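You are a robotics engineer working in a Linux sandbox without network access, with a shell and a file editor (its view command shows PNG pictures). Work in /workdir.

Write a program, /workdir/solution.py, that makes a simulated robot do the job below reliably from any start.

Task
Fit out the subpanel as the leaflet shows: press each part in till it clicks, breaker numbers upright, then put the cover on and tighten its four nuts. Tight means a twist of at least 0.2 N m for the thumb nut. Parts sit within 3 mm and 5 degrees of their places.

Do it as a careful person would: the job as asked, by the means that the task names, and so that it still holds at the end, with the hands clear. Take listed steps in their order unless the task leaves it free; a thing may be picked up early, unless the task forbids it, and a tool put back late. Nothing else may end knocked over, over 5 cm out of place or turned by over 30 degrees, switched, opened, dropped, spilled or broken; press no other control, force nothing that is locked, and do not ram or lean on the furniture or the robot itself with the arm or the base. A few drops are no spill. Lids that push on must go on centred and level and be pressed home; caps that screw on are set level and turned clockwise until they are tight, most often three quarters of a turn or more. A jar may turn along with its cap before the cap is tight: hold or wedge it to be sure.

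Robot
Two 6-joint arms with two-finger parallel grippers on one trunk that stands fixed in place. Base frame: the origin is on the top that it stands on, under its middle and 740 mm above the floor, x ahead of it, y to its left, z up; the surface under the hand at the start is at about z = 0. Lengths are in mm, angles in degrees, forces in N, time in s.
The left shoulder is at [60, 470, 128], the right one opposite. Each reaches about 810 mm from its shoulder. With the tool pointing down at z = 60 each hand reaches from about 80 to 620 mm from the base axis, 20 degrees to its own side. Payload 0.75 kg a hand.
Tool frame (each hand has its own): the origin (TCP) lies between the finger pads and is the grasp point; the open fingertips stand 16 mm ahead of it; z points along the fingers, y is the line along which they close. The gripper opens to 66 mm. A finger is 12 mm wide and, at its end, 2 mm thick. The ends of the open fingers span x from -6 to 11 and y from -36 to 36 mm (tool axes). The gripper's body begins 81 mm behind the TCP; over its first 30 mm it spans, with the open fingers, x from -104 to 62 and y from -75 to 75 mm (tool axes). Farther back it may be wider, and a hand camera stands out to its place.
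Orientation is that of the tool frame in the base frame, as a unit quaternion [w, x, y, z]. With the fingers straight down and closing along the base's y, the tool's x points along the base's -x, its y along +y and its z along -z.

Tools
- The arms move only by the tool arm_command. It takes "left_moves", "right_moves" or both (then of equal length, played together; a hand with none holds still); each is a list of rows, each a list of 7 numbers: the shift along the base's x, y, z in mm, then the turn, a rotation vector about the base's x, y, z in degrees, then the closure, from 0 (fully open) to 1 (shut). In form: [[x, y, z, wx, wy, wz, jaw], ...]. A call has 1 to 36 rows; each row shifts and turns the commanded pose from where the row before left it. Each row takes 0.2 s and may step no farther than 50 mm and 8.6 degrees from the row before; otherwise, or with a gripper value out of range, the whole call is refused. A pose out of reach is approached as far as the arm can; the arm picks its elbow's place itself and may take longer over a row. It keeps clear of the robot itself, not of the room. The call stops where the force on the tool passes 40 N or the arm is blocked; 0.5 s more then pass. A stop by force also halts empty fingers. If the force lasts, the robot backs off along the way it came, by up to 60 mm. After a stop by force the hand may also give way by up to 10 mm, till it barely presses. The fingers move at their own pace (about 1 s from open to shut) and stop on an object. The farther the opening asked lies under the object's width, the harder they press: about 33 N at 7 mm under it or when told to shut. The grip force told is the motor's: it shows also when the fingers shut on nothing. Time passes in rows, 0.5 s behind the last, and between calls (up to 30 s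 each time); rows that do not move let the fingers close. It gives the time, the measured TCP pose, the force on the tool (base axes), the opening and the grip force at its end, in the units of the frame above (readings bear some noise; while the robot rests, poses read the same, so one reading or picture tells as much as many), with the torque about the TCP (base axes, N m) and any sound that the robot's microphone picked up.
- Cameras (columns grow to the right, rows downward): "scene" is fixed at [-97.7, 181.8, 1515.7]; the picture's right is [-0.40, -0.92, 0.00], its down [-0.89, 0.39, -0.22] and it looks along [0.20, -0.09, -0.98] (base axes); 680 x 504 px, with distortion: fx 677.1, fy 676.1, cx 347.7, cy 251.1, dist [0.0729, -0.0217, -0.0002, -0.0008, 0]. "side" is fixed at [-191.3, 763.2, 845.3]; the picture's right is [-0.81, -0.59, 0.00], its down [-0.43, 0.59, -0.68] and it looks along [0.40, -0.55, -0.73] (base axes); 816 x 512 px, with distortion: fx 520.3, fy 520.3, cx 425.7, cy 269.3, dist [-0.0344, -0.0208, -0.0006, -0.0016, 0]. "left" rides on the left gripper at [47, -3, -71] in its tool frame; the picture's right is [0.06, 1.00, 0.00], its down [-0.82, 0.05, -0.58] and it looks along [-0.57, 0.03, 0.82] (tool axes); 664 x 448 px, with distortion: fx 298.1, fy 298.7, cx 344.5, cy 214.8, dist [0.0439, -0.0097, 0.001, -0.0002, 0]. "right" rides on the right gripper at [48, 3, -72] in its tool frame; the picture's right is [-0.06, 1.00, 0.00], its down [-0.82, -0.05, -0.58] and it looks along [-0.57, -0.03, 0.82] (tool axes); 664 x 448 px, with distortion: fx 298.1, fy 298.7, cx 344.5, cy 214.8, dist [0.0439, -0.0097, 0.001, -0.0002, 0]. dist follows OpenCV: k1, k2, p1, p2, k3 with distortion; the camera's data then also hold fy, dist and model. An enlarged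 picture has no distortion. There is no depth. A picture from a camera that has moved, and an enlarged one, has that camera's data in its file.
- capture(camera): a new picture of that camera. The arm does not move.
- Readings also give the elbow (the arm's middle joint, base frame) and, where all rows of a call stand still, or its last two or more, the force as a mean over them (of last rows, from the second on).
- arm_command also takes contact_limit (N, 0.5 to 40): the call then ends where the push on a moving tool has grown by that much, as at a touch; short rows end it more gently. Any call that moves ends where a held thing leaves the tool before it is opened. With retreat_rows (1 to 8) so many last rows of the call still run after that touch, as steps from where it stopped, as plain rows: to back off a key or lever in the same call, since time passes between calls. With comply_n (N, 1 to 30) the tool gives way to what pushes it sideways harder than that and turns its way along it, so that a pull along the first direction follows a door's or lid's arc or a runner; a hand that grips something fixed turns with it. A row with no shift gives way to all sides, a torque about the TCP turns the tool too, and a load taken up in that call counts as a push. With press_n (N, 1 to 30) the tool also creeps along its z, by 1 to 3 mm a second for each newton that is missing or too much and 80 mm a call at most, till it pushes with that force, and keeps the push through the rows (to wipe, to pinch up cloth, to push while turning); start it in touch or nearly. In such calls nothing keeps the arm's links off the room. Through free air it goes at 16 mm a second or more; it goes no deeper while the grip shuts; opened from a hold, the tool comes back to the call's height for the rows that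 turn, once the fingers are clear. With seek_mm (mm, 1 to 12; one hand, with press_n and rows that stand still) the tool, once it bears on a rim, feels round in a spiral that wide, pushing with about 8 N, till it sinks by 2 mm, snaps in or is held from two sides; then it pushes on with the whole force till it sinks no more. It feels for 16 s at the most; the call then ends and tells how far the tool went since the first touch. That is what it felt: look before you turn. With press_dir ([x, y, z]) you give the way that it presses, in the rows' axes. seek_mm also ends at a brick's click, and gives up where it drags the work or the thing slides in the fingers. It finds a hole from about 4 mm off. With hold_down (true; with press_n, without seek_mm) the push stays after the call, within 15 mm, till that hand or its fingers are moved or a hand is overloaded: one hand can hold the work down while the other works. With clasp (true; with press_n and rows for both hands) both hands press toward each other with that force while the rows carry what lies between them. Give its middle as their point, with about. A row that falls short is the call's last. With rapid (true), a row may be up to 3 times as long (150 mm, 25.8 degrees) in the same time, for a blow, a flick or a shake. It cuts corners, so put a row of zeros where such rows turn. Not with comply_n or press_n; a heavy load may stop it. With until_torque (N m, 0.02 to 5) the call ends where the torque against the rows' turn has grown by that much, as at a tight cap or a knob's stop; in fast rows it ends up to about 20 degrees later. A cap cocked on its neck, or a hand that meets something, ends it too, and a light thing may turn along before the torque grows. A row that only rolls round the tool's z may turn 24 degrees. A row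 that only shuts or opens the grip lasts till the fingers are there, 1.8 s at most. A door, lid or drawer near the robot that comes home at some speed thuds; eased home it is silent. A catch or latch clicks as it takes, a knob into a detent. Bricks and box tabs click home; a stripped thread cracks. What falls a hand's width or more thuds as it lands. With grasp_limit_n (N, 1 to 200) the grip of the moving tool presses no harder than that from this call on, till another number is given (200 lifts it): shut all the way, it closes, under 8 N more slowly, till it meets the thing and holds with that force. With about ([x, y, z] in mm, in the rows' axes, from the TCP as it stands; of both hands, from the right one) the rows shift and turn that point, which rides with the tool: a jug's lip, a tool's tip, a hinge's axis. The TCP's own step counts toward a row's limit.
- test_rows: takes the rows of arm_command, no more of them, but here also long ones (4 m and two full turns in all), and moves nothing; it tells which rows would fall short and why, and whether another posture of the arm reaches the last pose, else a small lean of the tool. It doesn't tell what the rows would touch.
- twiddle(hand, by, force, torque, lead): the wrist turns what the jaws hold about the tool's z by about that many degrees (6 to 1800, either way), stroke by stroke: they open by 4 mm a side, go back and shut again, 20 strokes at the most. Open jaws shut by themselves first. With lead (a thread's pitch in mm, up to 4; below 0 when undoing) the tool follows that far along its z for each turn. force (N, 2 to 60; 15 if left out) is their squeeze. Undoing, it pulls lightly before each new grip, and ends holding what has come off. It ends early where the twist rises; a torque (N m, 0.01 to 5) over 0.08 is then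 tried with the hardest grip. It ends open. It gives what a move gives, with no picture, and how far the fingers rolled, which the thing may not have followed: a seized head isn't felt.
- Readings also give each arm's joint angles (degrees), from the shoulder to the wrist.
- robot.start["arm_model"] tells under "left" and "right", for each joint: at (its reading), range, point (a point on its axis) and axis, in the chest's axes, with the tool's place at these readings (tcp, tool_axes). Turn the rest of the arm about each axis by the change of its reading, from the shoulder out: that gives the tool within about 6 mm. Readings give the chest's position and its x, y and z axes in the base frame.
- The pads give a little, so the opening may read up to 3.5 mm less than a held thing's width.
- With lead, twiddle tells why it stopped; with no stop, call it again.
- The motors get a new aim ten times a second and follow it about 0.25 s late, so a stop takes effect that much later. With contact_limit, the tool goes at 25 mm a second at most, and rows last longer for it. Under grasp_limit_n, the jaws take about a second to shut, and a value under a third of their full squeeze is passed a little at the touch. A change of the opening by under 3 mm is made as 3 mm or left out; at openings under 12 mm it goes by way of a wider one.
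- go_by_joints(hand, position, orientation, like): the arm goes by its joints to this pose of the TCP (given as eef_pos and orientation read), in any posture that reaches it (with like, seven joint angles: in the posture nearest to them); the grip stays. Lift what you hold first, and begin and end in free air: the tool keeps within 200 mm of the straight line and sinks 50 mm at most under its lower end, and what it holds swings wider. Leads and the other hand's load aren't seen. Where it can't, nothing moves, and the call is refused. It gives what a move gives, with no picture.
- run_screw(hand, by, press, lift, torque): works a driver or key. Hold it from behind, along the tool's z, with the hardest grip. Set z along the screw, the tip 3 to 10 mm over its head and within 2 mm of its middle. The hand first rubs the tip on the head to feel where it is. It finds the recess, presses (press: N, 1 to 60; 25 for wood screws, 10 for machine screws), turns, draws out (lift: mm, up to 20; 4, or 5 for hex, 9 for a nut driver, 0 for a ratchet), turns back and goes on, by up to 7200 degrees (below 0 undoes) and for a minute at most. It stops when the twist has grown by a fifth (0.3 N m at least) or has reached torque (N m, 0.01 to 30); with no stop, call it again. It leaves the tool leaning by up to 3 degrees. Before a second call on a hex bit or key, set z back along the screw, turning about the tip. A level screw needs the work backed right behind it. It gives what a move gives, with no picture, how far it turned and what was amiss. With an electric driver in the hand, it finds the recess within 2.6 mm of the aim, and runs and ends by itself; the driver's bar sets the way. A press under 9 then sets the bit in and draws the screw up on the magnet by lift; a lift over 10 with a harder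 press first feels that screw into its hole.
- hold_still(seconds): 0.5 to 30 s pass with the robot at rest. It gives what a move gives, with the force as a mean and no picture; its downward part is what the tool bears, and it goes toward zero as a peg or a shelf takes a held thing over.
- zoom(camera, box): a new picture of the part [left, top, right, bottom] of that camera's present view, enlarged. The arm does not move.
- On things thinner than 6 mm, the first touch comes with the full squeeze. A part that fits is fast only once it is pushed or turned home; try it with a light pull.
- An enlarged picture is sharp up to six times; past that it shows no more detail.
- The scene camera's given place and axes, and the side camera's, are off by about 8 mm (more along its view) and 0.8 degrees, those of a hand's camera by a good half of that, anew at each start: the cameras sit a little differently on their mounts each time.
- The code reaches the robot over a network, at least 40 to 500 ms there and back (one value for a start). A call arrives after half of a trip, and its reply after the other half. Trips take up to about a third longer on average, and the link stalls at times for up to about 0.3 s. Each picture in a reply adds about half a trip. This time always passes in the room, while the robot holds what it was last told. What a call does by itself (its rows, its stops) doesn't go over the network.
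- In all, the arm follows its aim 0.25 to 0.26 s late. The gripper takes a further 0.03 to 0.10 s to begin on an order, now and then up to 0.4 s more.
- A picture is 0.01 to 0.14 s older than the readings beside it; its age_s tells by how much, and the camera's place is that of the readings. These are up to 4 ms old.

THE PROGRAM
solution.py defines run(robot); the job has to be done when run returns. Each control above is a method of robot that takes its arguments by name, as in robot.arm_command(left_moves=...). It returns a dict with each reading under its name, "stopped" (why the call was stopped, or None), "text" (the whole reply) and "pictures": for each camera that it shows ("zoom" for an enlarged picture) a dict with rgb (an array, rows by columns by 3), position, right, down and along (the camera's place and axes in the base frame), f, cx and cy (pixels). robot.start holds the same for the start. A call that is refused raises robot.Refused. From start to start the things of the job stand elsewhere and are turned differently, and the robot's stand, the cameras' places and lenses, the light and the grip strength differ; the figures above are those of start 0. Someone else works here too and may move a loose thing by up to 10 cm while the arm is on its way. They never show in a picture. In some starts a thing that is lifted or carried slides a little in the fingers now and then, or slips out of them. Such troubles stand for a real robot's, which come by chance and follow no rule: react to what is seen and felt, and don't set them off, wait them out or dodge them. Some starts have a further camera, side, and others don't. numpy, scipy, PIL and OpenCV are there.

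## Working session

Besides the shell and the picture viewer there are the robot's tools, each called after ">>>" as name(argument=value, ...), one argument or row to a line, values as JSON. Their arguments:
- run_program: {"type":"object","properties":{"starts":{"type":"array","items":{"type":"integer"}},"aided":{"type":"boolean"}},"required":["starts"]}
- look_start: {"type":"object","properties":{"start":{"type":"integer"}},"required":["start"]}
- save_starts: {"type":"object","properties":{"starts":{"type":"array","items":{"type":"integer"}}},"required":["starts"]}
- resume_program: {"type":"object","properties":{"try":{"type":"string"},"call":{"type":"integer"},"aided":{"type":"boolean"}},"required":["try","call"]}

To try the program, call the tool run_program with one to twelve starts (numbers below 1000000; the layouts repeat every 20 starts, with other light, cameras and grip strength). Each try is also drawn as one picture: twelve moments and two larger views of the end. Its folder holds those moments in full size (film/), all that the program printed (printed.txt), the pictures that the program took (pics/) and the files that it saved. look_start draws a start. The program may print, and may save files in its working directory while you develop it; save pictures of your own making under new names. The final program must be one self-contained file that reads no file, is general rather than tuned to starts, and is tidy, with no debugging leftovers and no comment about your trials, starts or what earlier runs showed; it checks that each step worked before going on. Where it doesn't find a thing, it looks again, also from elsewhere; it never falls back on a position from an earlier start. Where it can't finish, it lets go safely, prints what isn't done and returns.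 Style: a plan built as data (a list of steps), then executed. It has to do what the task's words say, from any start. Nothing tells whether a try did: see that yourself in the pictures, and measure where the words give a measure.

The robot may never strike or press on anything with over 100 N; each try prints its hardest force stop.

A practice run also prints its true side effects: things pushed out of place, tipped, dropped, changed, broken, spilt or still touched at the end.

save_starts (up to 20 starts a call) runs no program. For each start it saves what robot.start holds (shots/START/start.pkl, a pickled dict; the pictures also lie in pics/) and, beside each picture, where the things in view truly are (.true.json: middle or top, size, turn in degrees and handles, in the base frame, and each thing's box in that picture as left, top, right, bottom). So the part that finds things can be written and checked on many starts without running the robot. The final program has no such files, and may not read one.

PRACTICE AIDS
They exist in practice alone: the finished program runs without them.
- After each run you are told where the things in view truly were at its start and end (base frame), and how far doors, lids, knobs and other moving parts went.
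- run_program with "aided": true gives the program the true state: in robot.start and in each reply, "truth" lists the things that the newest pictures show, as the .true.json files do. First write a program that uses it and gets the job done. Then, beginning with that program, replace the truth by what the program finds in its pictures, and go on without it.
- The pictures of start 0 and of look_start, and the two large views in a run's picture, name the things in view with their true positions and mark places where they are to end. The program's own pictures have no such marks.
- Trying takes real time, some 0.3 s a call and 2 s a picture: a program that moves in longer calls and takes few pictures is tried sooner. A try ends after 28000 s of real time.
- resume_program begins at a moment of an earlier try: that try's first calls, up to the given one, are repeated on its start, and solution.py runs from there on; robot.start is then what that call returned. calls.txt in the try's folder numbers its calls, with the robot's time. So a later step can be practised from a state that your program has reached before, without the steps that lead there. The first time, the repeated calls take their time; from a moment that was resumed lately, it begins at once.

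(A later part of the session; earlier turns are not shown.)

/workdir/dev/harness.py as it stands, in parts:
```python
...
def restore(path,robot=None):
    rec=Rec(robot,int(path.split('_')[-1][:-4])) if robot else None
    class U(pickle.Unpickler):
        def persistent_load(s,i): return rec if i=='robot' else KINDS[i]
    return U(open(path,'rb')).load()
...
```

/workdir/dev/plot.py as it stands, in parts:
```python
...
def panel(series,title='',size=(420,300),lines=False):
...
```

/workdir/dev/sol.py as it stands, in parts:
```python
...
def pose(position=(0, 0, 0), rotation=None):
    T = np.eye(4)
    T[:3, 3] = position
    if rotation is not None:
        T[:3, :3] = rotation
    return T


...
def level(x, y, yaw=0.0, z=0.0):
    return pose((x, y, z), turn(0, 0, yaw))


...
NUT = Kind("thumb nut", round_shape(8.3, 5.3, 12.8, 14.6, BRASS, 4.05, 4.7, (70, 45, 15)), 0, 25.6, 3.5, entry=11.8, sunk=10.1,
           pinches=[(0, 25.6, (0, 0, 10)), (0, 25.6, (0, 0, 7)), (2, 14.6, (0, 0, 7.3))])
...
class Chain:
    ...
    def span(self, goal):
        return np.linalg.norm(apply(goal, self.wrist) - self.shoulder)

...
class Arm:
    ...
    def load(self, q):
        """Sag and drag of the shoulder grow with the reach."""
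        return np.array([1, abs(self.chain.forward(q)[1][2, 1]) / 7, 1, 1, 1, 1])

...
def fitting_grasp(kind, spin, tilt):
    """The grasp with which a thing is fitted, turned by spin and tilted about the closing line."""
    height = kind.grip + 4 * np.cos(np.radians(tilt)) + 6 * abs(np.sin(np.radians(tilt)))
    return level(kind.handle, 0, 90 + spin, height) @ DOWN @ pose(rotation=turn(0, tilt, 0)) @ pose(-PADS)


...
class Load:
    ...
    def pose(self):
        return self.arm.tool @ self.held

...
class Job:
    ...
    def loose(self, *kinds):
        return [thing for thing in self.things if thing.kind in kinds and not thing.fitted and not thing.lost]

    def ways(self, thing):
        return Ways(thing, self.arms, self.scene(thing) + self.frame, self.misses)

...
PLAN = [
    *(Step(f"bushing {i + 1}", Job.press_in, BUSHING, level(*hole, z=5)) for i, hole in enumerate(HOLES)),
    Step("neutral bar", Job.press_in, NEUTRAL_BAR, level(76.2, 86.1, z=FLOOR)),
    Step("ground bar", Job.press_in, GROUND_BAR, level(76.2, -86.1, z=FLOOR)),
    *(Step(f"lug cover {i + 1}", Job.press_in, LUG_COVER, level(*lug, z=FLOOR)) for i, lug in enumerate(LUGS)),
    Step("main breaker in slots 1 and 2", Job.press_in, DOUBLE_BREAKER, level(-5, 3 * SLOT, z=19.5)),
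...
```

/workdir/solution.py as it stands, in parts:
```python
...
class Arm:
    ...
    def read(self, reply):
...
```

```bash
cd /workdir; ls runs/038_start92; tail -n 12 runs/038_start92/calls.txt | cut -c1-260; for s in 90 91 92 93 94 95 96 97 98 99; do f=runs/038_start$s/calls.txt; echo "$s snap $(grep -o snap $f | wc -l) pop $(grep -o -w pop $f | wc -l) thud $(grep -o thud $f | wc -l) crack $(grep -o crack $f | wc -l) torque $(grep -c 'torque grew' $f) left-tool $(grep -c 'left the tool' $f)"; done; ls runs/038_start92/film; diff <(python - <<'E'
import glob
print(''.join(l for l in ''.join(open(f).read() for f in sorted(glob.glob('/workdir/src/[a-z]*_*.py'))).splitlines(True) if '#DBG' not in l),end='')
E
) solution.py && echo same
```

```text
calls.txt
film
film.png
pics
printed.txt
solution.py
918 1698.9 s capture
919 1701.0 s arm_command
920 1701.8 s arm_command
921 1703.2 s arm_command
922 1704.2 s arm_command
923 1705.1 s arm_command
924 1706.7 s arm_command
925 1707.6 s go_by_joints
926 1707.6 s capture
927 1709.4 s arm_command
928 1714.0 s arm_command
929 1715.0 s arm_command
90 snap 0 pop 0 thud 0 crack 0 torque 0 left-tool 0
91 snap 0 pop 0 thud 0 crack 0 torque 0 left-tool 0
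92 snap 0 pop 0 thud 0 crack 0 torque 0 left-tool 0
93 snap 0 pop 0 thud 0 crack 0 torque 0 left-tool 0
94 snap 0 pop 0 thud 0 crack 0 torque 0 left-tool 0
95 snap 0 pop 0 thud 0 crack 0 torque 0 left-tool 0
96 snap 0 pop 0 thud 0 crack 0 torque 0 left-tool 0
97 snap 0 pop 0 thud 0 crack 0 torque 0 left-tool 0
98 snap 0 pop 0 thud 0 crack 0 torque 0 left-tool 0
99 snap 0 pop 0 thud 0 crack 0 torque 0 left-tool 0
00_0s.png
01_45s.png
02_94s.png
03_193s.png
04_275s.png
05_435s.png
06_599s.png
07_871s.png
08_1034s.png
09_1275s.png
10_1442s.png
11_1715s.png
same
```

```bash
cd /workdir; python - <<'E'
import cv2,glob,numpy as np,json
ims=[]
for s in range(90,100):
    im=cv2.imread(sorted(glob.glob(f'runs/038_start{s}/film/*.png'))[-1]); h,w=im.shape[:2]
    im=cv2.resize(im[int(.08*h):int(.85*h),int(.1*w):int(.95*w)],(400,270),interpolation=cv2.INTER_AREA); cv2.putText(im,str(s),(4,18),0,.6,(0,255,0),2); ims.append(im)
ims+=[0*im]*2
cv2.imwrite('/tmp/ends.png',np.vstack([np.hstack(ims[i:i+4]) for i in (0,4,8)]))
E
ls runs/038_start92/pics | tail -6; cat $(ls runs/038_start92/pics/*.json | tail -1)
```

```text
964_left.json
964_left.png
977_left.json
977_left.png
985_left.json
985_left.png
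{"position": [176.7, -79.5, 180.7], "right": [0.0691, 0.9975, -0.0087], "down": [0.696, -0.042, 0.7168], "along": [0.7147, -0.0556, -0.6972], "f": 298.1, "cx": 344.5, "cy": 214.8, "fy": 298.7, "dist": [0.0439, -0.0097, 0.001, -0.0002, 0], "model": "radial", "age_s": 0.055}
```

View /tmp/ends.png

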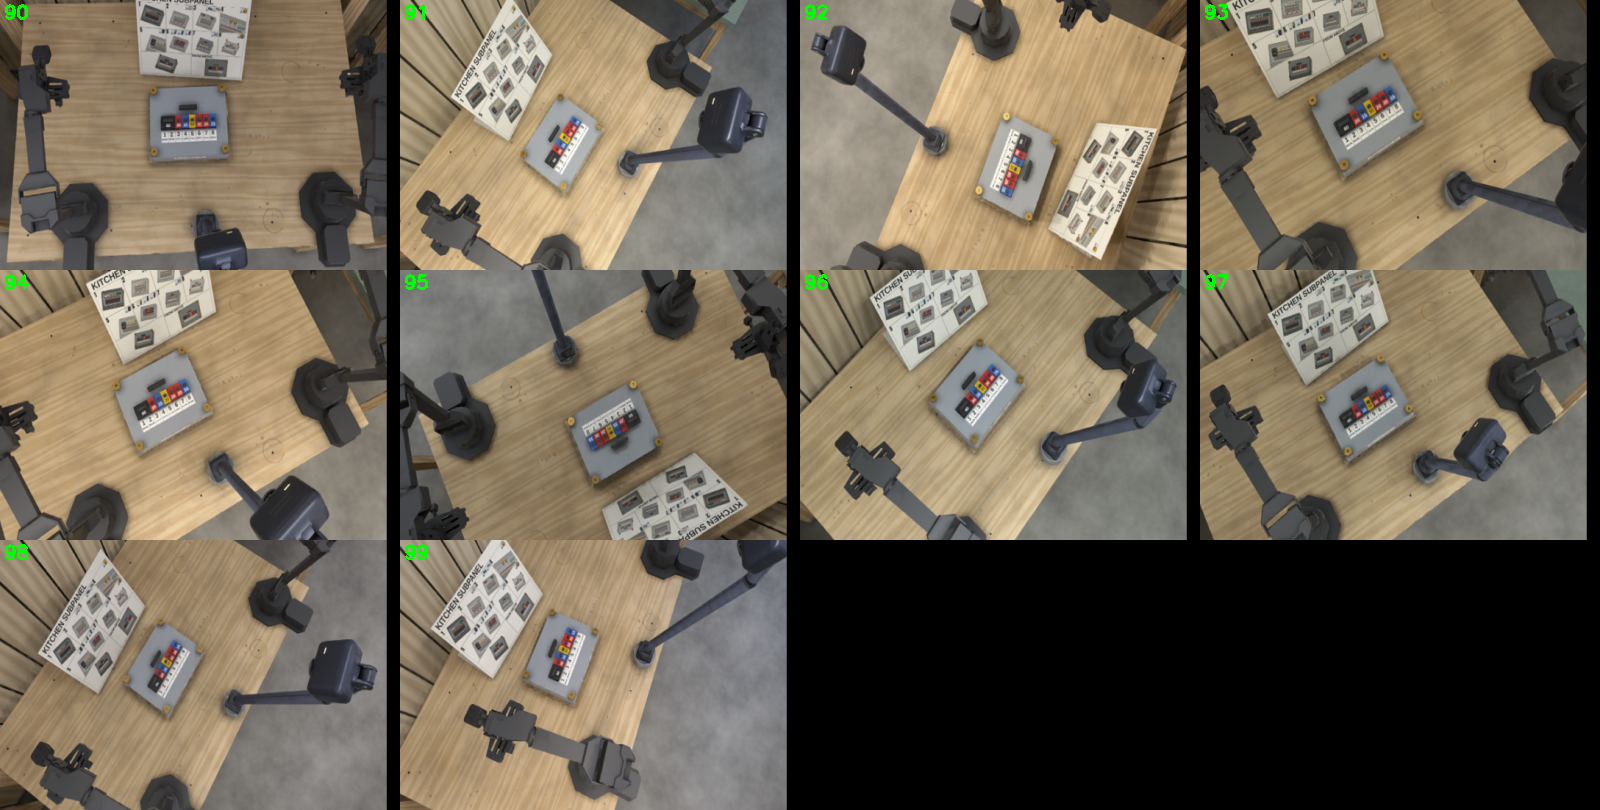

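>>> run_program(
  starts=[100,101,102,103,104,105,106,107,108,109],
)

```text
start 100: the program ran to its end; ended at 1669 s after 806 calls; force stops 0; side effects: none; picture: runs/039_start100/film.png
truly, at the start (base frame, mm): panel cover middle [297.0, 490.0, 13.0], turned -90.0 degrees; cable bushing middle [503.0, -80.0, 11.0], turned -121.0 degrees; cable bushing middle [361.0, -99.0, 11.0], turned -86.0 degrees; cable bushing middle [444.0, -204.0, 11.0], turned -82.0 degrees; neutral bar middle [180.0, -375.0, 13.0], turned 20.0 degrees; ground bar middle [294.0, -378.0, 13.0], turned -28.0 degrees; lug cover middle [497.0, -261.0, 12.0], turned -84.0 degrees; lug cover middle [439.0, -294.0, 12.0], turned -85.0 degrees; double breaker middle [318.0, -277.0, 35.0], turned -88.0 degrees; red breaker middle [94.0, -226.0, 35.0], turned -56.0 degrees; blue breaker middle [331.0, -182.0, 35.0], turned -100.0 degrees; yellow breaker middle [154.0, -110.0, 35.0], turned -84.0 degrees; red breaker middle [209.0, -271.0, 35.0], turned -71.0 degrees; red breaker middle [195.0, -182.0, 35.0], turned -119.0 degrees; blue breaker middle [282.0, -114.0, 35.0], turned -90.0 degrees; thumb nut middle [459.0, 332.0, 8.0], turned -85.0 degrees
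truly, at the end (base frame, mm): panel cover middle [290.0, 101.0, 81.0], turned -90.0 degrees; cable bushing middle [208.0, 175.0, 16.0], turned 152.0 degrees; cable bushing middle [208.0, 100.0, 16.0], turned -113.0 degrees; neutral bar middle [366.0, 186.0, 27.0], turned -91.0 degrees; ground bar middle [366.0, 14.0, 27.0], turned 90.0 degrees; lug cover middle [366.0, 79.0, 26.0], turned -47.0 degrees; lug cover middle [366.0, 121.0, 26.0], turned -126.0 degrees; double breaker middle [285.0, 179.0, 55.0], turned -90.0 degrees; red breaker middle [285.0, 61.0, 55.0], turned -89.0 degrees; blue breaker middle [285.0, 8.0, 55.0], turned -90.0 degrees; yellow breaker middle [285.0, 87.0, 55.0], turned -89.0 degrees; red breaker middle [285.0, 34.0, 55.0], turned -90.0 degrees; red breaker middle [285.0, 140.0, 55.0], turned -90.0 degrees; blue breaker middle [285.0, 113.0, 55.0], turned -89.0 degrees; thumb nut middle [186.0, 234.0, 78.0], turned -133.0 degrees; thumb nut middle [394.0, 234.0, 78.0], turned -100.0 degrees
The subpanel is fitted out and closed.

start 101: the program crashed; ended at 1154 s after 638 calls; force stops 0; side effects: none; picture: runs/039_start101/film.png
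truly, at the start (base frame, mm): panel cover middle [262.0, 230.0, 13.0], turned -113.0 degrees; cable bushing middle [505.0, -329.0, 11.0], turned -85.0 degrees; cable bushing middle [508.0, -384.0, 11.0], turned -105.0 degrees; cable bushing middle [506.0, -480.0, 11.0], turned -95.0 degrees; neutral bar middle [254.0, -615.0, 13.0], turned -35.0 degrees; ground bar middle [346.0, -614.0, 13.0], turned -23.0 degrees; lug cover middle [554.0, -539.0, 12.0], turned -82.0 degrees; lug cover middle [553.0, -597.0, 12.0], turned -119.0 degrees; double breaker middle [360.0, -515.0, 35.0], turned -101.0 degrees; red breaker middle [231.0, -538.0, 35.0], turned -85.0 degrees; blue breaker middle [384.0, -428.0, 35.0], turned -97.0 degrees; yellow breaker middle [194.0, -364.0, 35.0], turned -80.0 degrees; red breaker middle [231.0, -465.0, 35.0], turned -81.0 degrees; red breaker middle [275.0, -416.0, 35.0], turned -91.0 degrees; blue breaker middle [346.0, -366.0, 35.0], turned -87.0 degrees; thumb nut middle [521.0, 17.0, 8.0], turned -65.0 degrees
truly, at the end (base frame, mm): panel cover middle [339.0, -151.0, 81.0], turned -90.0 degrees; cable bushing middle [258.0, -225.0, 16.0], turned -82.0 degrees; cable bushing middle [258.0, -150.0, 16.0], turned -155.0 degrees; cable bushing middle [258.0, -75.0, 16.0], turned -99.0 degrees; neutral bar middle [416.0, -64.0, 27.0], turned 90.0 degrees; ground bar middle [416.0, -236.0, 27.0], turned 89.0 degrees; lug cover middle [416.0, -171.0, 26.0], turned -68.0 degrees; lug cover middle [416.0, -129.0, 26.0], turned -87.0 degrees; double breaker middle [335.0, -71.0, 55.0], turned -91.0 degrees; red breaker middle [335.0, -216.0, 55.0], turned -90.0 degrees; blue breaker middle [335.0, -242.0, 55.0], turned -89.0 degrees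; yellow breaker middle [335.0, -163.0, 55.0], turned -90.0 degrees; red breaker middle [335.0, -190.0, 55.0], turned -90.0 degrees; red breaker middle [335.0, -110.0, 55.0], turned -90.0 degrees; blue breaker middle [335.0, -137.0, 55.0], turned -90.0 degrees; thumb nut middle [521.0, 17.0, 8.0], turned -65.0 degrees
Traceback (most recent call last):
  File "solution.py", line 2094, in run
    while undone and attempt(job, undone[0].name, lambda: job.carry_out(undone[0]), 7):
                     ~~~~~~~^^^^^^^^^^^^^^^^^^^^^^^^^^^^^^^^^^^^^^^^^^^^^^^^^^^^^^^^^^
  File "solution.py", line 2083, in attempt
    action()
    ~~~~~~^^
  File "solution.py", line 2094, in <lambda>
    while undone and attempt(job, undone[0].name, lambda: job.carry_out(undone[0]), 7):
                                                          ~~~~~~~~~~~~~^^^^^^^^^^^
  File "solution.py", line 1840, in carry_out
    step.action(self, step)
    ~~~~~~~~~~~^^^^^^^^^^^^
  File "solution.py", line 2031, in screw_on
    if not at_nut or count % round(270 / stroke) == 0:
                                   ~~~~^~~~~~~~
ZeroDivisionError: division by zero

start 102: the program ran to its end; ended at 2097 s after 1097 calls; force stops 1, the hardest at 42 N; side effects: none; picture: runs/039_start102/film.png
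truly, at the start (base frame, mm): panel cover middle [315.0, 423.0, 13.0], turned -99.0 degrees; cable bushing middle [529.0, -115.0, 11.0], turned -126.0 degrees; cable bushing middle [516.0, -184.0, 11.0], turned -110.0 degrees; cable bushing middle [454.0, -179.0, 11.0], turned -58.0 degrees; neutral bar middle [281.0, -434.0, 13.0], turned -25.0 degrees; ground bar middle [362.0, -395.0, 13.0], turned 8.0 degrees; lug cover middle [574.0, -268.0, 12.0], turned -94.0 degrees; lug cover middle [588.0, -331.0, 12.0], turned -118.0 degrees; double breaker middle [376.0, -311.0, 35.0], turned -75.0 degrees; red breaker middle [207.0, -336.0, 35.0], turned -84.0 degrees; blue breaker middle [371.0, -212.0, 35.0], turned -94.0 degrees; yellow breaker middle [169.0, -140.0, 35.0], turned -88.0 degrees; red breaker middle [176.0, -288.0, 35.0], turned -94.0 degrees; red breaker middle [179.0, -201.0, 35.0], turned -111.0 degrees; blue breaker middle [328.0, -164.0, 35.0], turned -96.0 degrees; thumb nut middle [539.0, 234.0, 8.0], turned -110.0 degrees
truly, at the end (base frame, mm): panel cover middle [339.0, 51.0, 81.0], turned -90.0 degrees; cable bushing middle [258.0, -25.0, 16.0], turned -157.0 degrees; cable bushing middle [258.0, 125.0, 16.0], turned 5.0 degrees; cable bushing middle [258.0, 50.0, 16.0], turned -88.0 degrees; neutral bar middle [416.0, 136.0, 27.0], turned 90.0 degrees; ground bar middle [416.0, -36.0, 27.0], turned 90.0 degrees; lug cover middle [416.0, 71.0, 26.0], turned -156.0 degrees; lug cover middle [416.0, 29.0, 26.0], turned -86.0 degrees; double breaker middle [335.0, 129.0, 55.0], turned -89.0 degrees; red breaker middle [335.0, -16.0, 55.0], turned -90.0 degrees; blue breaker middle [335.0, -42.0, 55.0], turned -89.0 degrees; yellow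 breaker middle [335.0, 37.0, 55.0], turned -89.0 degrees; red breaker middle [335.0, 11.0, 55.0], turned -90.0 degrees; red breaker middle [335.0, 90.0, 55.0], turned -90.0 degrees; blue breaker middle [335.0, 63.0, 55.0], turned -90.0 degrees; thumb nut middle [236.0, -84.0, 78.0], turned 135.0 degrees
red breaker in slot 6: the right hand lost what it held
cover: the cover does not go into its place
The subpanel is fitted out and closed.

start 103: the program ran to its end; ended at 1825 s after 863 calls; force stops 0; side effects: none; picture: runs/039_start103/film.png
truly, at the start (base frame, mm): panel cover middle [326.0, 487.0, 13.0], turned -96.0 degrees; cable bushing middle [533.0, -53.0, 11.0], turned -86.0 degrees; cable bushing middle [523.0, -178.0, 11.0], turned -107.0 degrees; cable bushing middle [465.0, -191.0, 11.0], turned -81.0 degrees; neutral bar middle [349.0, -390.0, 13.0], turned -35.0 degrees; ground bar middle [278.0, -312.0, 13.0], turned 8.0 degrees; lug cover middle [593.0, -239.0, 12.0], turned -59.0 degrees; lug cover middle [561.0, -293.0, 12.0], turned -111.0 degrees; double breaker middle [379.0, -252.0, 35.0], turned -104.0 degrees; red breaker middle [129.0, -241.0, 35.0], turned -96.0 degrees; blue breaker middle [385.0, -173.0, 35.0], turned -84.0 degrees; yellow breaker middle [136.0, 0.0, 35.0], turned -88.0 degrees; red breaker middle [271.0, -91.0, 35.0], turned -91.0 degrees; red breaker middle [261.0, -176.0, 35.0], turned -75.0 degrees; blue breaker middle [377.0, -113.0, 35.0], turned -86.0 degrees; thumb nut middle [542.0, 311.0, 8.0], turned -90.0 degrees
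truly, at the end (base frame, mm): panel cover middle [339.0, 101.0, 81.0], turned -90.0 degrees; cable bushing middle [258.0, 25.0, 16.0], turned 11.0 degrees; cable bushing middle [258.0, 100.0, 16.0], turned -32.0 degrees; cable bushing middle [258.0, 175.0, 16.0], turned 67.0 degrees; neutral bar middle [416.0, 186.0, 27.0], turned -90.0 degrees; ground bar middle [416.0, 14.0, 27.0], turned 90.0 degrees; lug cover middle [416.0, 79.0, 26.0], turned 90.0 degrees; lug cover middle [416.0, 121.0, 26.0], turned 24.0 degrees; double breaker middle [335.0, 179.0, 55.0], turned -90.0 degrees; red breaker middle [335.0, 60.0, 55.0], turned -89.0 degrees; blue breaker middle [335.0, 113.0, 55.0], turned -90.0 degrees; yellow breaker middle [335.0, 87.0, 55.0], turned -90.0 degrees; red breaker middle [335.0, 140.0, 55.0], turned -91.0 degrees; red breaker middle [335.0, 34.0, 55.0], turned -90.0 degrees; blue breaker middle [335.0, 8.0, 55.0], turned -90.0 degrees; thumb nut middle [444.0, -34.0, 78.0], turned 148.0 degrees
bushing 1: the fingers missed the bushing
The subpanel is fitted out and closed.

start 104: the program ran to its end; ended at 2424 s after 1168 calls; force stops 0; side effects: none; picture: runs/039_start104/film.png
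truly, at the start (base frame, mm): panel cover middle [283.0, 459.0, 13.0], turned -92.0 degrees; cable bushing middle [411.0, -95.0, 11.0], turned -90.0 degrees; cable bushing middle [344.0, -210.0, 11.0], turned -91.0 degrees; cable bushing middle [408.0, -149.0, 11.0], turned -71.0 degrees; neutral bar middle [190.0, -320.0, 13.0], turned 19.0 degrees; ground bar middle [274.0, -382.0, 13.0], turned 10.0 degrees; lug cover middle [433.0, -309.0, 12.0], turned -68.0 degrees; lug cover middle [483.0, -354.0, 12.0], turned -78.0 degrees; double breaker middle [312.0, -275.0, 35.0], turned -88.0 degrees; red breaker middle [112.0, -162.0, 35.0], turned -62.0 degrees; blue breaker middle [325.0, -157.0, 35.0], turned -100.0 degrees; yellow breaker middle [213.0, -117.0, 35.0], turned -94.0 degrees; red breaker middle [203.0, -265.0, 35.0], turned -92.0 degrees; red breaker middle [214.0, -211.0, 35.0], turned -82.0 degrees; blue breaker middle [310.0, -100.0, 35.0], turned -80.0 degrees; thumb nut middle [526.0, 320.0, 8.0], turned -58.0 degrees
truly, at the end (base frame, mm): panel cover middle [289.0, 101.0, 81.0], turned -90.0 degrees; cable bushing middle [208.0, 100.0, 16.0], turned -156.0 degrees; cable bushing middle [208.0, 25.0, 16.0], turned -160.0 degrees; cable bushing middle [208.0, 175.0, 16.0], turned -114.0 degrees; neutral bar middle [366.0, 186.0, 27.0], turned -90.0 degrees; lug cover middle [366.0, 121.0, 26.0], turned -110.0 degrees; double breaker middle [285.0, 179.0, 55.0], turned -89.0 degrees; red breaker middle [285.0, 140.0, 55.0], turned -90.0 degrees; blue breaker middle [285.0, 113.0, 55.0], turned -89.0 degrees; yellow breaker middle [285.0, 87.0, 55.0], turned -90.0 degrees; red breaker middle [285.0, 34.0, 55.0], turned -90.0 degrees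; red breaker middle [285.0, 61.0, 55.0], turned -91.0 degrees; blue breaker middle [285.0, 8.0, 55.0], turned -90.0 degrees; thumb nut middle [186.0, 234.0, 78.0], turned -103.0 degrees; thumb nut middle [394.0, 234.0, 78.0], turned -110.0 degrees; thumb nut middle [394.0, -34.0, 78.0], turned -174.0 degrees
lug cover 2: the lug cover has slid too far in the fingers
main breaker in slots 1 and 2: the double breaker is not where it was
red breaker in slot 6: the right hand lost what it held
red breaker in slot 6: right hand out of reach, approached as far as the arm can: row 11 (row 11: joint 5 at its end (1 is at the shoulder); short by 9.0 mm and 3.0 degrees)
red breaker in slot 6: right hand out of reach, approached as far as the arm can: row 11 (row 11: joint 5 at its end (1 is at the shoulder); short by 7.0 mm and 3.0 degrees)
red breaker in slot 6: right hand out of reach, approached as far as the arm can: row 11 (row 11: joint 5 at its end (1 is at the shoulder); short by 9.0 mm and 4.0 degrees)
red breaker in slot 6: the right hand lost what it held
red breaker in slot 7: the right hand lost what it held
red breaker in slot 7: the right hand lost what it held
The subpanel is fitted out and closed.

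start 105: the program ran to its end; ended at 1626 s after 860 calls; force stops 0; side effects: none; picture: runs/039_start105/film.png
truly, at the start (base frame, mm): panel cover middle [304.0, 477.0, 13.0], turned -85.0 degrees; cable bushing middle [467.0, -95.0, 11.0], turned -76.0 degrees; cable bushing middle [474.0, -149.0, 11.0], turned -74.0 degrees; cable bushing middle [480.0, -242.0, 11.0], turned -108.0 degrees; neutral bar middle [187.0, -340.0, 13.0], turned 29.0 degrees; ground bar middle [292.0, -381.0, 13.0], turned -18.0 degrees; lug cover middle [402.0, -326.0, 12.0], turned -72.0 degrees; lug cover middle [542.0, -332.0, 12.0], turned -120.0 degrees; double breaker middle [368.0, -254.0, 35.0], turned -98.0 degrees; red breaker middle [230.0, -278.0, 35.0], turned -88.0 degrees; blue breaker middle [369.0, -162.0, 35.0], turned -75.0 degrees; yellow breaker middle [146.0, -20.0, 35.0], turned -100.0 degrees; red breaker middle [270.0, -221.0, 35.0], turned -86.0 degrees; red breaker middle [205.0, -82.0, 35.0], turned -110.0 degrees; blue breaker middle [334.0, -99.0, 35.0], turned -89.0 degrees; thumb nut middle [546.0, 315.0, 8.0], turned -70.0 degrees
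truly, at the end (base frame, mm): panel cover middle [339.0, 101.0, 81.0], turned -90.0 degrees; cable bushing middle [258.0, 25.0, 16.0], turned -156.0 degrees; cable bushing middle [258.0, 175.0, 16.0], turned 41.0 degrees; cable bushing middle [258.0, 100.0, 16.0], turned 1.0 degrees; neutral bar middle [416.0, 186.0, 27.0], turned -90.0 degrees; ground bar middle [416.0, 14.0, 27.0], turned 90.0 degrees; lug cover middle [416.0, 79.0, 26.0], turned 21.0 degrees; lug cover middle [416.0, 121.0, 26.0], turned 9.0 degrees; double breaker middle [335.0, 179.0, 55.0], turned -91.0 degrees; red breaker middle [335.0, 34.0, 55.0], turned -90.0 degrees; blue breaker middle [335.0, 8.0, 55.0], turned -89.0 degrees; yellow breaker middle [335.0, 87.0, 55.0], turned -90.0 degrees; red breaker middle [335.0, 60.0, 55.0], turned -89.0 degrees; red breaker middle [335.0, 140.0, 55.0], turned -90.0 degrees; blue breaker middle [335.0, 113.0, 55.0], turned -91.0 degrees; thumb nut middle [444.0, -34.0, 78.0], turned -120.0 degrees
ground bar: the fingers missed the ground bar
thumb nut 2: the right hand lost what it held
The subpanel is fitted out and closed.

start 106: the program ran to its end; ended at 1801 s after 928 calls; force stops 0; side effects: none; picture: runs/039_start106/film.png
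truly, at the start (base frame, mm): panel cover middle [313.0, 403.0, 13.0], turned -86.0 degrees; cable bushing middle [462.0, -156.0, 11.0], turned -119.0 degrees; cable bushing middle [447.0, -219.0, 11.0], turned -84.0 degrees; cable bushing middle [447.0, -273.0, 11.0], turned -82.0 degrees; neutral bar middle [229.0, -289.0, 13.0], turned -6.0 degrees; ground bar middle [252.0, -360.0, 13.0], turned -22.0 degrees; lug cover middle [572.0, -354.0, 12.0], turned -66.0 degrees; lug cover middle [513.0, -337.0, 12.0], turned -117.0 degrees; double breaker middle [366.0, -295.0, 35.0], turned -105.0 degrees; red breaker middle [148.0, -338.0, 35.0], turned -80.0 degrees; blue breaker middle [373.0, -221.0, 35.0], turned -108.0 degrees; yellow breaker middle [254.0, -164.0, 35.0], turned -108.0 degrees; red breaker middle [147.0, -224.0, 35.0], turned -67.0 degrees; red breaker middle [249.0, -242.0, 35.0], turned -98.0 degrees; blue breaker middle [383.0, -167.0, 35.0], turned -92.0 degrees; thumb nut middle [493.0, 270.0, 8.0], turned -78.0 degrees
truly, at the end (base frame, mm): panel cover middle [339.0, 51.0, 81.0], turned -90.0 degrees; cable bushing middle [258.0, 125.0, 16.0], turned -3.0 degrees; cable bushing middle [258.0, -25.0, 16.0], turned 23.0 degrees; cable bushing middle [258.0, 50.0, 16.0], turned -114.0 degrees; neutral bar middle [416.0, 136.0, 27.0], turned 90.0 degrees; ground bar middle [416.0, -36.0, 27.0], turned 90.0 degrees; lug cover middle [416.0, 29.0, 26.0], turned 154.0 degrees; lug cover middle [416.0, 71.0, 26.0], turned 25.0 degrees; double breaker middle [335.0, 129.0, 55.0], turned -90.0 degrees; red breaker middle [335.0, -16.0, 55.0], turned -90.0 degrees; blue breaker middle [335.0, 63.0, 55.0], turned -89.0 degrees; yellow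 breaker middle [335.0, 37.0, 55.0], turned -91.0 degrees; red breaker middle [335.0, 10.0, 55.0], turned -90.0 degrees; red breaker middle [335.0, 90.0, 55.0], turned -89.0 degrees; blue breaker middle [335.0, -42.0, 55.0], turned -89.0 degrees; thumb nut middle [444.0, -84.0, 78.0], turned 174.0 degrees
bushing 1: the fingers missed the bushing
bushing 3: the right hand lost what it held
bushing 3: the right hand lost what it held
The subpanel is fitted out and closed.

start 107: the program ran to its end; ended at 1776 s after 918 calls; force stops 0; side effects: none; picture: runs/039_start107/film.png
truly, at the start (base frame, mm): panel cover middle [298.0, 431.0, 13.0], turned -105.0 degrees; cable bushing middle [462.0, -160.0, 11.0], turned -93.0 degrees; cable bushing middle [490.0, -242.0, 11.0], turned -86.0 degrees; cable bushing middle [483.0, -296.0, 11.0], turned -75.0 degrees; neutral bar middle [208.0, -370.0, 13.0], turned 3.0 degrees; ground bar middle [358.0, -369.0, 13.0], turned -16.0 degrees; lug cover middle [466.0, -347.0, 12.0], turned -111.0 degrees; lug cover middle [552.0, -369.0, 12.0], turned -66.0 degrees; double breaker middle [361.0, -283.0, 35.0], turned -78.0 degrees; red breaker middle [251.0, -326.0, 35.0], turned -93.0 degrees; blue breaker middle [365.0, -218.0, 35.0], turned -90.0 degrees; yellow breaker middle [270.0, -159.0, 35.0], turned -106.0 degrees; red breaker middle [178.0, -268.0, 35.0], turned -92.0 degrees; red breaker middle [227.0, -216.0, 35.0], turned -97.0 degrees; blue breaker middle [381.0, -147.0, 35.0], turned -91.0 degrees; thumb nut middle [521.0, 225.0, 8.0], turned -107.0 degrees
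truly, at the end (base frame, mm): panel cover middle [339.0, 51.0, 81.0], turned -90.0 degrees; cable bushing middle [258.0, -25.0, 16.0], turned -109.0 degrees; cable bushing middle [258.0, 50.0, 16.0], turned -115.0 degrees; cable bushing middle [258.0, 125.0, 16.0], turned 45.0 degrees; neutral bar middle [416.0, 136.0, 27.0], turned 90.0 degrees; ground bar middle [416.0, -36.0, 27.0], turned 90.0 degrees; lug cover middle [416.0, 29.0, 26.0], turned -80.0 degrees; lug cover middle [416.0, 71.0, 26.0], turned 146.0 degrees; double breaker middle [335.0, 129.0, 55.0], turned -90.0 degrees; red breaker middle [335.0, -16.0, 55.0], turned -89.0 degrees; blue breaker middle [335.0, -42.0, 55.0], turned -89.0 degrees; yellow breaker middle [335.0, 37.0, 55.0], turned -90.0 degrees; red breaker middle [335.0, 10.0, 55.0], turned -90.0 degrees; red breaker middle [335.0, 90.0, 55.0], turned -89.0 degrees; blue breaker middle [335.0, 63.0, 55.0], turned -90.0 degrees; thumb nut middle [236.0, -84.0, 78.0], turned 148.0 degrees
cover: the cover does not go into its place
The subpanel is fitted out and closed.

start 108: the program ran to its end; ended at 1757 s after 954 calls; force stops 2, the hardest at 41 N; side effects: none; picture: runs/039_start108/film.png
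truly, at the start (base frame, mm): panel cover middle [306.0, 429.0, 13.0], turned -95.0 degrees; cable bushing middle [469.0, -164.0, 11.0], turned -91.0 degrees; cable bushing middle [474.0, -214.0, 11.0], turned -96.0 degrees; cable bushing middle [501.0, -270.0, 11.0], turned -104.0 degrees; neutral bar middle [342.0, -428.0, 13.0], turned -7.0 degrees; ground bar middle [276.0, -387.0, 13.0], turned 5.0 degrees; lug cover middle [453.0, -351.0, 12.0], turned -115.0 degrees; lug cover middle [439.0, -414.0, 12.0], turned -57.0 degrees; double breaker middle [380.0, -333.0, 35.0], turned -87.0 degrees; red breaker middle [159.0, -259.0, 35.0], turned -116.0 degrees; blue breaker middle [362.0, -226.0, 35.0], turned -62.0 degrees; yellow breaker middle [256.0, -157.0, 35.0], turned -83.0 degrees; red breaker middle [259.0, -295.0, 35.0], turned -103.0 degrees; red breaker middle [256.0, -235.0, 35.0], turned -90.0 degrees; blue breaker middle [362.0, -144.0, 35.0], turned -87.0 degrees; thumb nut middle [535.0, 274.0, 8.0], turned -71.0 degrees
truly, at the end (base frame, mm): panel cover middle [341.0, 51.0, 81.0], turned -90.0 degrees; cable bushing middle [258.0, 50.0, 16.0], turned -151.0 degrees; cable bushing middle [258.0, -25.0, 16.0], turned -124.0 degrees; cable bushing middle [258.0, 125.0, 16.0], turned 30.0 degrees; neutral bar middle [416.0, 136.0, 27.0], turned 90.0 degrees; ground bar middle [416.0, -36.0, 27.0], turned 90.0 degrees; lug cover middle [416.0, 29.0, 26.0], turned -64.0 degrees; lug cover middle [416.0, 71.0, 26.0], turned 94.0 degrees; double breaker middle [335.0, 129.0, 55.0], turned -90.0 degrees; red breaker middle [335.0, 90.0, 55.0], turned -89.0 degrees; blue breaker middle [335.0, -42.0, 55.0], turned -89.0 degrees; yellow breaker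 middle [335.0, 37.0, 55.0], turned -91.0 degrees; red breaker middle [335.0, 11.0, 55.0], turned -90.0 degrees; red breaker middle [335.0, -16.0, 55.0], turned -90.0 degrees; blue breaker middle [335.0, 63.0, 55.0], turned -90.0 degrees; thumb nut middle [236.0, -84.0, 78.0], turned -143.0 degrees
ground bar: the ground bar did not click
The subpanel is fitted out and closed.

start 109: the program ran to its end; ended at 1876 s after 922 calls; force stops 0; side effects: none; picture: runs/039_start109/film.png
truly, at the start (base frame, mm): panel cover middle [296.0, 418.0, 13.0], turned -89.0 degrees; cable bushing middle [518.0, -169.0, 11.0], turned -63.0 degrees; cable bushing middle [460.0, -221.0, 11.0], turned -74.0 degrees; cable bushing middle [518.0, -258.0, 11.0], turned -87.0 degrees; neutral bar middle [224.0, -422.0, 13.0], turned -21.0 degrees; ground bar middle [396.0, -430.0, 13.0], turned -5.0 degrees; lug cover middle [442.0, -275.0, 12.0], turned -126.0 degrees; lug cover middle [473.0, -349.0, 12.0], turned -108.0 degrees; double breaker middle [359.0, -313.0, 35.0], turned -79.0 degrees; red breaker middle [188.0, -326.0, 35.0], turned -93.0 degrees; blue breaker middle [367.0, -219.0, 35.0], turned -81.0 degrees; yellow breaker middle [147.0, -107.0, 35.0], turned -123.0 degrees; red breaker middle [146.0, -210.0, 35.0], turned -97.0 degrees; red breaker middle [269.0, -200.0, 35.0], turned -80.0 degrees; blue breaker middle [315.0, -143.0, 35.0], turned -91.0 degrees; thumb nut middle [474.0, 286.0, 8.0], turned -78.0 degrees
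truly, at the end (base frame, mm): panel cover middle [340.0, 49.0, 81.0], turned -90.0 degrees; cable bushing middle [258.0, 50.0, 16.0], turned -90.0 degrees; cable bushing middle [258.0, 125.0, 16.0], turned 49.0 degrees; cable bushing middle [258.0, -25.0, 16.0], turned -112.0 degrees; neutral bar middle [416.0, 136.0, 27.0], turned 90.0 degrees; ground bar middle [416.0, -36.0, 27.0], turned 90.0 degrees; lug cover middle [416.0, 71.0, 26.0], turned -17.0 degrees; lug cover middle [416.0, 29.0, 26.0], turned 99.0 degrees; double breaker middle [335.0, 129.0, 55.0], turned -90.0 degrees; red breaker middle [335.0, 10.0, 55.0], turned -90.0 degrees; blue breaker middle [335.0, 63.0, 55.0], turned -90.0 degrees; yellow breaker middle [335.0, 37.0, 55.0], turned -89.0 degrees; red breaker middle [335.0, 90.0, 55.0], turned -90.0 degrees; red breaker middle [335.0, -16.0, 55.0], turned -89.0 degrees; blue breaker middle [335.0, -42.0, 55.0], turned -90.0 degrees; thumb nut middle [236.0, 184.0, 78.0], turned -147.0 degrees
main breaker in slots 1 and 2: the right hand lost what it held
The subpanel is fitted out and closed.
```

```bash
cd /workdir; grep -h "route thumb nut" runs/037_start8*/log.txt | awk '{print $5,$6,$8}' | sort | uniq -c; grep -h "route cover" runs/037_start8*/log.txt | cut -c1-150; for s in 80 81 82 83 84 85 86 87 88 89; do awk '/checkpoint cover/{f=1} /checkpoint thumb nut 1/{f=0} f' runs/037_start$s/log.txt | grep -E "standing|hold cover|lower" | cut -c1-130 | sed "s/^/$s /" | awk '/lower/{n++; last=$0; next} {print} END{print n" lowers, last: "last}' | tail -4; done; cd dev; python - <<'E'
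from harness import *
from sol import *
import sol,json,glob
sol.LOG=lambda *a:0
n=[l.split()[0][1:] for l in open('/workdir/runs/037_start81/log.txt') if 'checkpoint thumb nut 3' in l][0]
job,_=restore(f'/workdir/runs/037_start81/ck_{n}.pkl'); seat=job.panel.pose@PLAN[17].seat; ways=job.ways(job.loose(NUT)[0])
print(job.arms[0].chain.range)
for arm in job.arms:
  for tilt in (0,8,-8,16,-16,24,-24):
    best=min(range(0,360,15),key=lambda s:arm.chain.span(seat@level(0,0,s)@fitting_grasp(NUT,0,tilt)))
    print(arm.side,tilt,[[round(arm.chain.span(seat@level(0,0,best+s,z)@fitting_grasp(NUT,0,tilt))) for s in (0,35,45)] for z in (0,NUT.entry)])
f=sorted(glob.glob('/workdir/runs/039_start101/pics/*.json'))[-1]; print(f,json.load(open(f))['position'])
E
```

```text
      8 left False 0.26
      1 left False 16.0
     24 left True 0.26
      3 left True 16.0
      5 left True 8.0
      8 right True 0.26
      2 right True 8.0
#542 route cover left True tilt 0.26 0.91 2.56 [294.17 488.34   0.25] [287.35  98.89   0.01]
#525 route cover right True tilt 45.0 1.28 5.21 [261.84 231.29 -23.52] [ 338.44 -148.68   -0.15]
#410 route cover left True tilt 0.26 0.86 2.57 [310.38 420.26  -9.08] [337.78  48.13   0.37]
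#576 route cover left True tilt 0.26 0.91 2.56 [331.95 487.89  -6.17] [344.25 100.5   -0.2 ]
#520 route cover left True tilt 0.26 0.86 2.56 [283.77 460.5   -1.7 ] [291.94 101.77   0.22]
#555 route cover left True tilt 0.26 0.86 2.56 [285.28 459.67  -1.11] [291.94 101.77   0.22]
#419 route cover left True tilt 0.26 0.82 2.58 [304.5  478.65   4.71] [340.41 101.27  -0.01]
#416 route cover left True tilt 0.26 0.66 2.55 [314.3  403.71   3.92] [343.05  51.43   0.22]
#498 route cover left True tilt 0.26 0.91 2.56 [291.57 429.9  -14.31] [334.89  49.77   0.2 ]
#529 route cover left True tilt 0.26 0.74 2.53 [310.01 428.63  -4.82] [342.76  49.55  -0.18]
#455 route cover left True tilt 0.26 0.76 2.58 [297.94 418.77   1.51] [343.49  51.4    0.24]
80 #550 standing 0.71 [ 0.15 -1.35  0.01 -0.01  0.01  0.22] [-0.06 -0.3   0.58  0.18  0.28 -0.05]
80 #552 hold cover 0.77 0.83 [ 0.03 -0.1  -0.25 -0.03 -0.25 -0.03]
3 lowers, last: 80 #559 lower 8 [ 0.75  0.26  0.63  0.92  0.06 -0.07] [-0.66 -0.45  4.5 ] [0. 0.]
81 #533 standing 0.57 [ 0.19  0.11 -0.03 -0.   -0.01  0.51] [-0.01  1.8  -0.27  0.13  0.06 -0.24]
81 #535 hold cover 0.61 1.22 [ 0.    0.19 -0.22 -0.24  0.18 -0.02]
3 lowers, last: 81 #543 lower 8 [-0.07 -2.05 -0.12 -0.96 -0.44  0.86] [0.71 0.97 6.52] [0. 0.]
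82 #418 standing 0.79 [-0.41 -0.65  0.03 -0.    0.02 -0.06] [ 0.11 -0.7   0.58  0.22  0.36  0.01]
82 #420 hold cover 0.76 1.35 [ 0.07 -0.08 -0.34  0.03 -0.43  0.09]
2 lowers, last: 82 #427 lower 6 [-1.84  0.69  0.04  0.28  0.31 -0.18] [ 1.08 -2.07  3.89] [0. 0.]
83 #584 standing 0.85 [ 0.02  0.71  0.02  0.01  0.02 -0.5 ] [ 0.04 -0.6  -0.15 -0.07  0.33  0.31]
83 #586 hold cover 0.78 1.96 [ 0.12 -0.8  -0.21  0.21 -0.37  0.16]
3 lowers, last: 83 #591 lower 8 [ 0.2   1.51  1.4   0.86 -0.12 -0.33] [-1.51  0.79 10.23] [0. 0.]
84 #562 standing 0.8 [-0.32 -0.92  0.03 -0.    0.02 -0.44] [ 0.09  0.41  0.19 -0.29  0.69  0.4 ]
84 #564 hold cover 0.75 1.54 [ 0.02  0.3  -0.29 -0.1  -0.42  0.23]
84 #572 hold cover 0.74 1.48 [0.05 0.34 0.11 0.33 0.06 0.28]
6 lowers, last: 84 #577 lower 8 [-1.23  0.41  0.8   0.45  0.08 -0.42] [ 0.71 -1.36  9.8 ] [-0.75 -0.25]
85 #427 standing 0.74 [-0.18 -1.64  0.01 -0.01  0.02  0.44] [-0.01  1.18  0.67 -0.09  0.37 -0.22]
85 #429 hold cover 0.77 0.37 [ 0.04 -0.13 -0.1   0.   -0.12  0.  ]
4 lowers, last: 85 #439 lower 8 [-0.93 -0.37  0.62 -0.02 -0.14  0.13] [ 2.24 -2.97  4.94] [0. 0.]
86 #424 standing 0.83 [-0.15  0.23  0.05  0.01  0.02 -0.02] [ 0.42 -0.42  0.36  0.1   0.42 -0.06]
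86 #426 hold cover 0.79 1.72 [ 0.2  -0.18 -0.29 -0.23 -0.34  0.2 ]
2 lowers, last: 86 #433 lower 6 [-0.33  1.74  0.92  0.93  0.14 -0.16] [ 0.08 -1.16  3.99] [0. 0.]
87 #506 standing 0.75 [ 0.21 -1.39  0.01 -0.    0.01 -0.3 ] [ 0.11 -0.08  0.54  0.58  0.4  -0.09]
87 #508 hold cover 0.74 1.24 [ 0.15 -0.   -0.14  0.14 -0.35 -0.08]
2 lowers, last: 87 #514 lower 6 [-0.47 -0.37  0.25  0.67 -0.13 -0.19] [-1.42  1.04  4.33] [0. 0.]
88 #539 hold cover 0.8 1.23 [ 0.07  0.17 -0.2   0.01 -0.31 -0.23]
88 #549 hold cover 0.8 1.04 [-0.11  0.14  0.28  0.04  0.31 -0.05]
88 #559 hold cover 0.8 1.88 [-0.11  0.06  0.49 -0.08  0.57 -0.03]
9 lowers, last: 88 #565 lower 8 [-0.   -0.48  0.92  0.46  0.16  0.13] [ 0.5  -1.85 -0.81] [ 1.25 -0.75]
89 #463 standing 0.77 [-0.41  1.57  0.    0.01  0.01 -0.04] [ 0.03 -2.18  0.2   0.32  0.43  0.07]
89 #465 hold cover 0.74 1.29 [ 0.18 -0.47 -0.12  0.04 -0.08 -0.25]
2 lowers, last: 89 #471 lower 6 [-1.18  2.99  1.31  0.94  0.45 -0.4 ] [-1.36  1.07  9.7 ] [0. 0.]
[[-175.  175.]
 [-104.   70.]
 [   2.  178.]
 [-175.  175.]
 [-105.  126.]
 [-175.  175.]]
left 0 [[637, 638, 638], [640, 641, 641]]
left 8 [[608, 616, 620], [612, 619, 623]]
left -8 [[613, 619, 623], [616, 622, 626]]
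left 16 [[579, 595, 603], [583, 598, 606]]
left -16 [[583, 598, 605], [587, 601, 608]]
left 24 [[550, 574, 586], [554, 577, 589]]
left -24 [[554, 577, 588], [558, 580, 591]]
right 0 [[615, 615, 615], [618, 618, 618]]
right 8 [[586, 590, 593], [589, 593, 596]]
right -8 [[590, 594, 596], [593, 597, 600]]
right 16 [[557, 565, 571], [560, 568, 575]]
right -16 [[561, 568, 574], [564, 572, 578]]
right 24 [[528, 540, 550], [531, 544, 553]]
right -24 [[532, 544, 553], [535, 547, 556]]
/workdir/runs/039_start101/pics/680_left.json [461.4, -25.2, 199.2]
```

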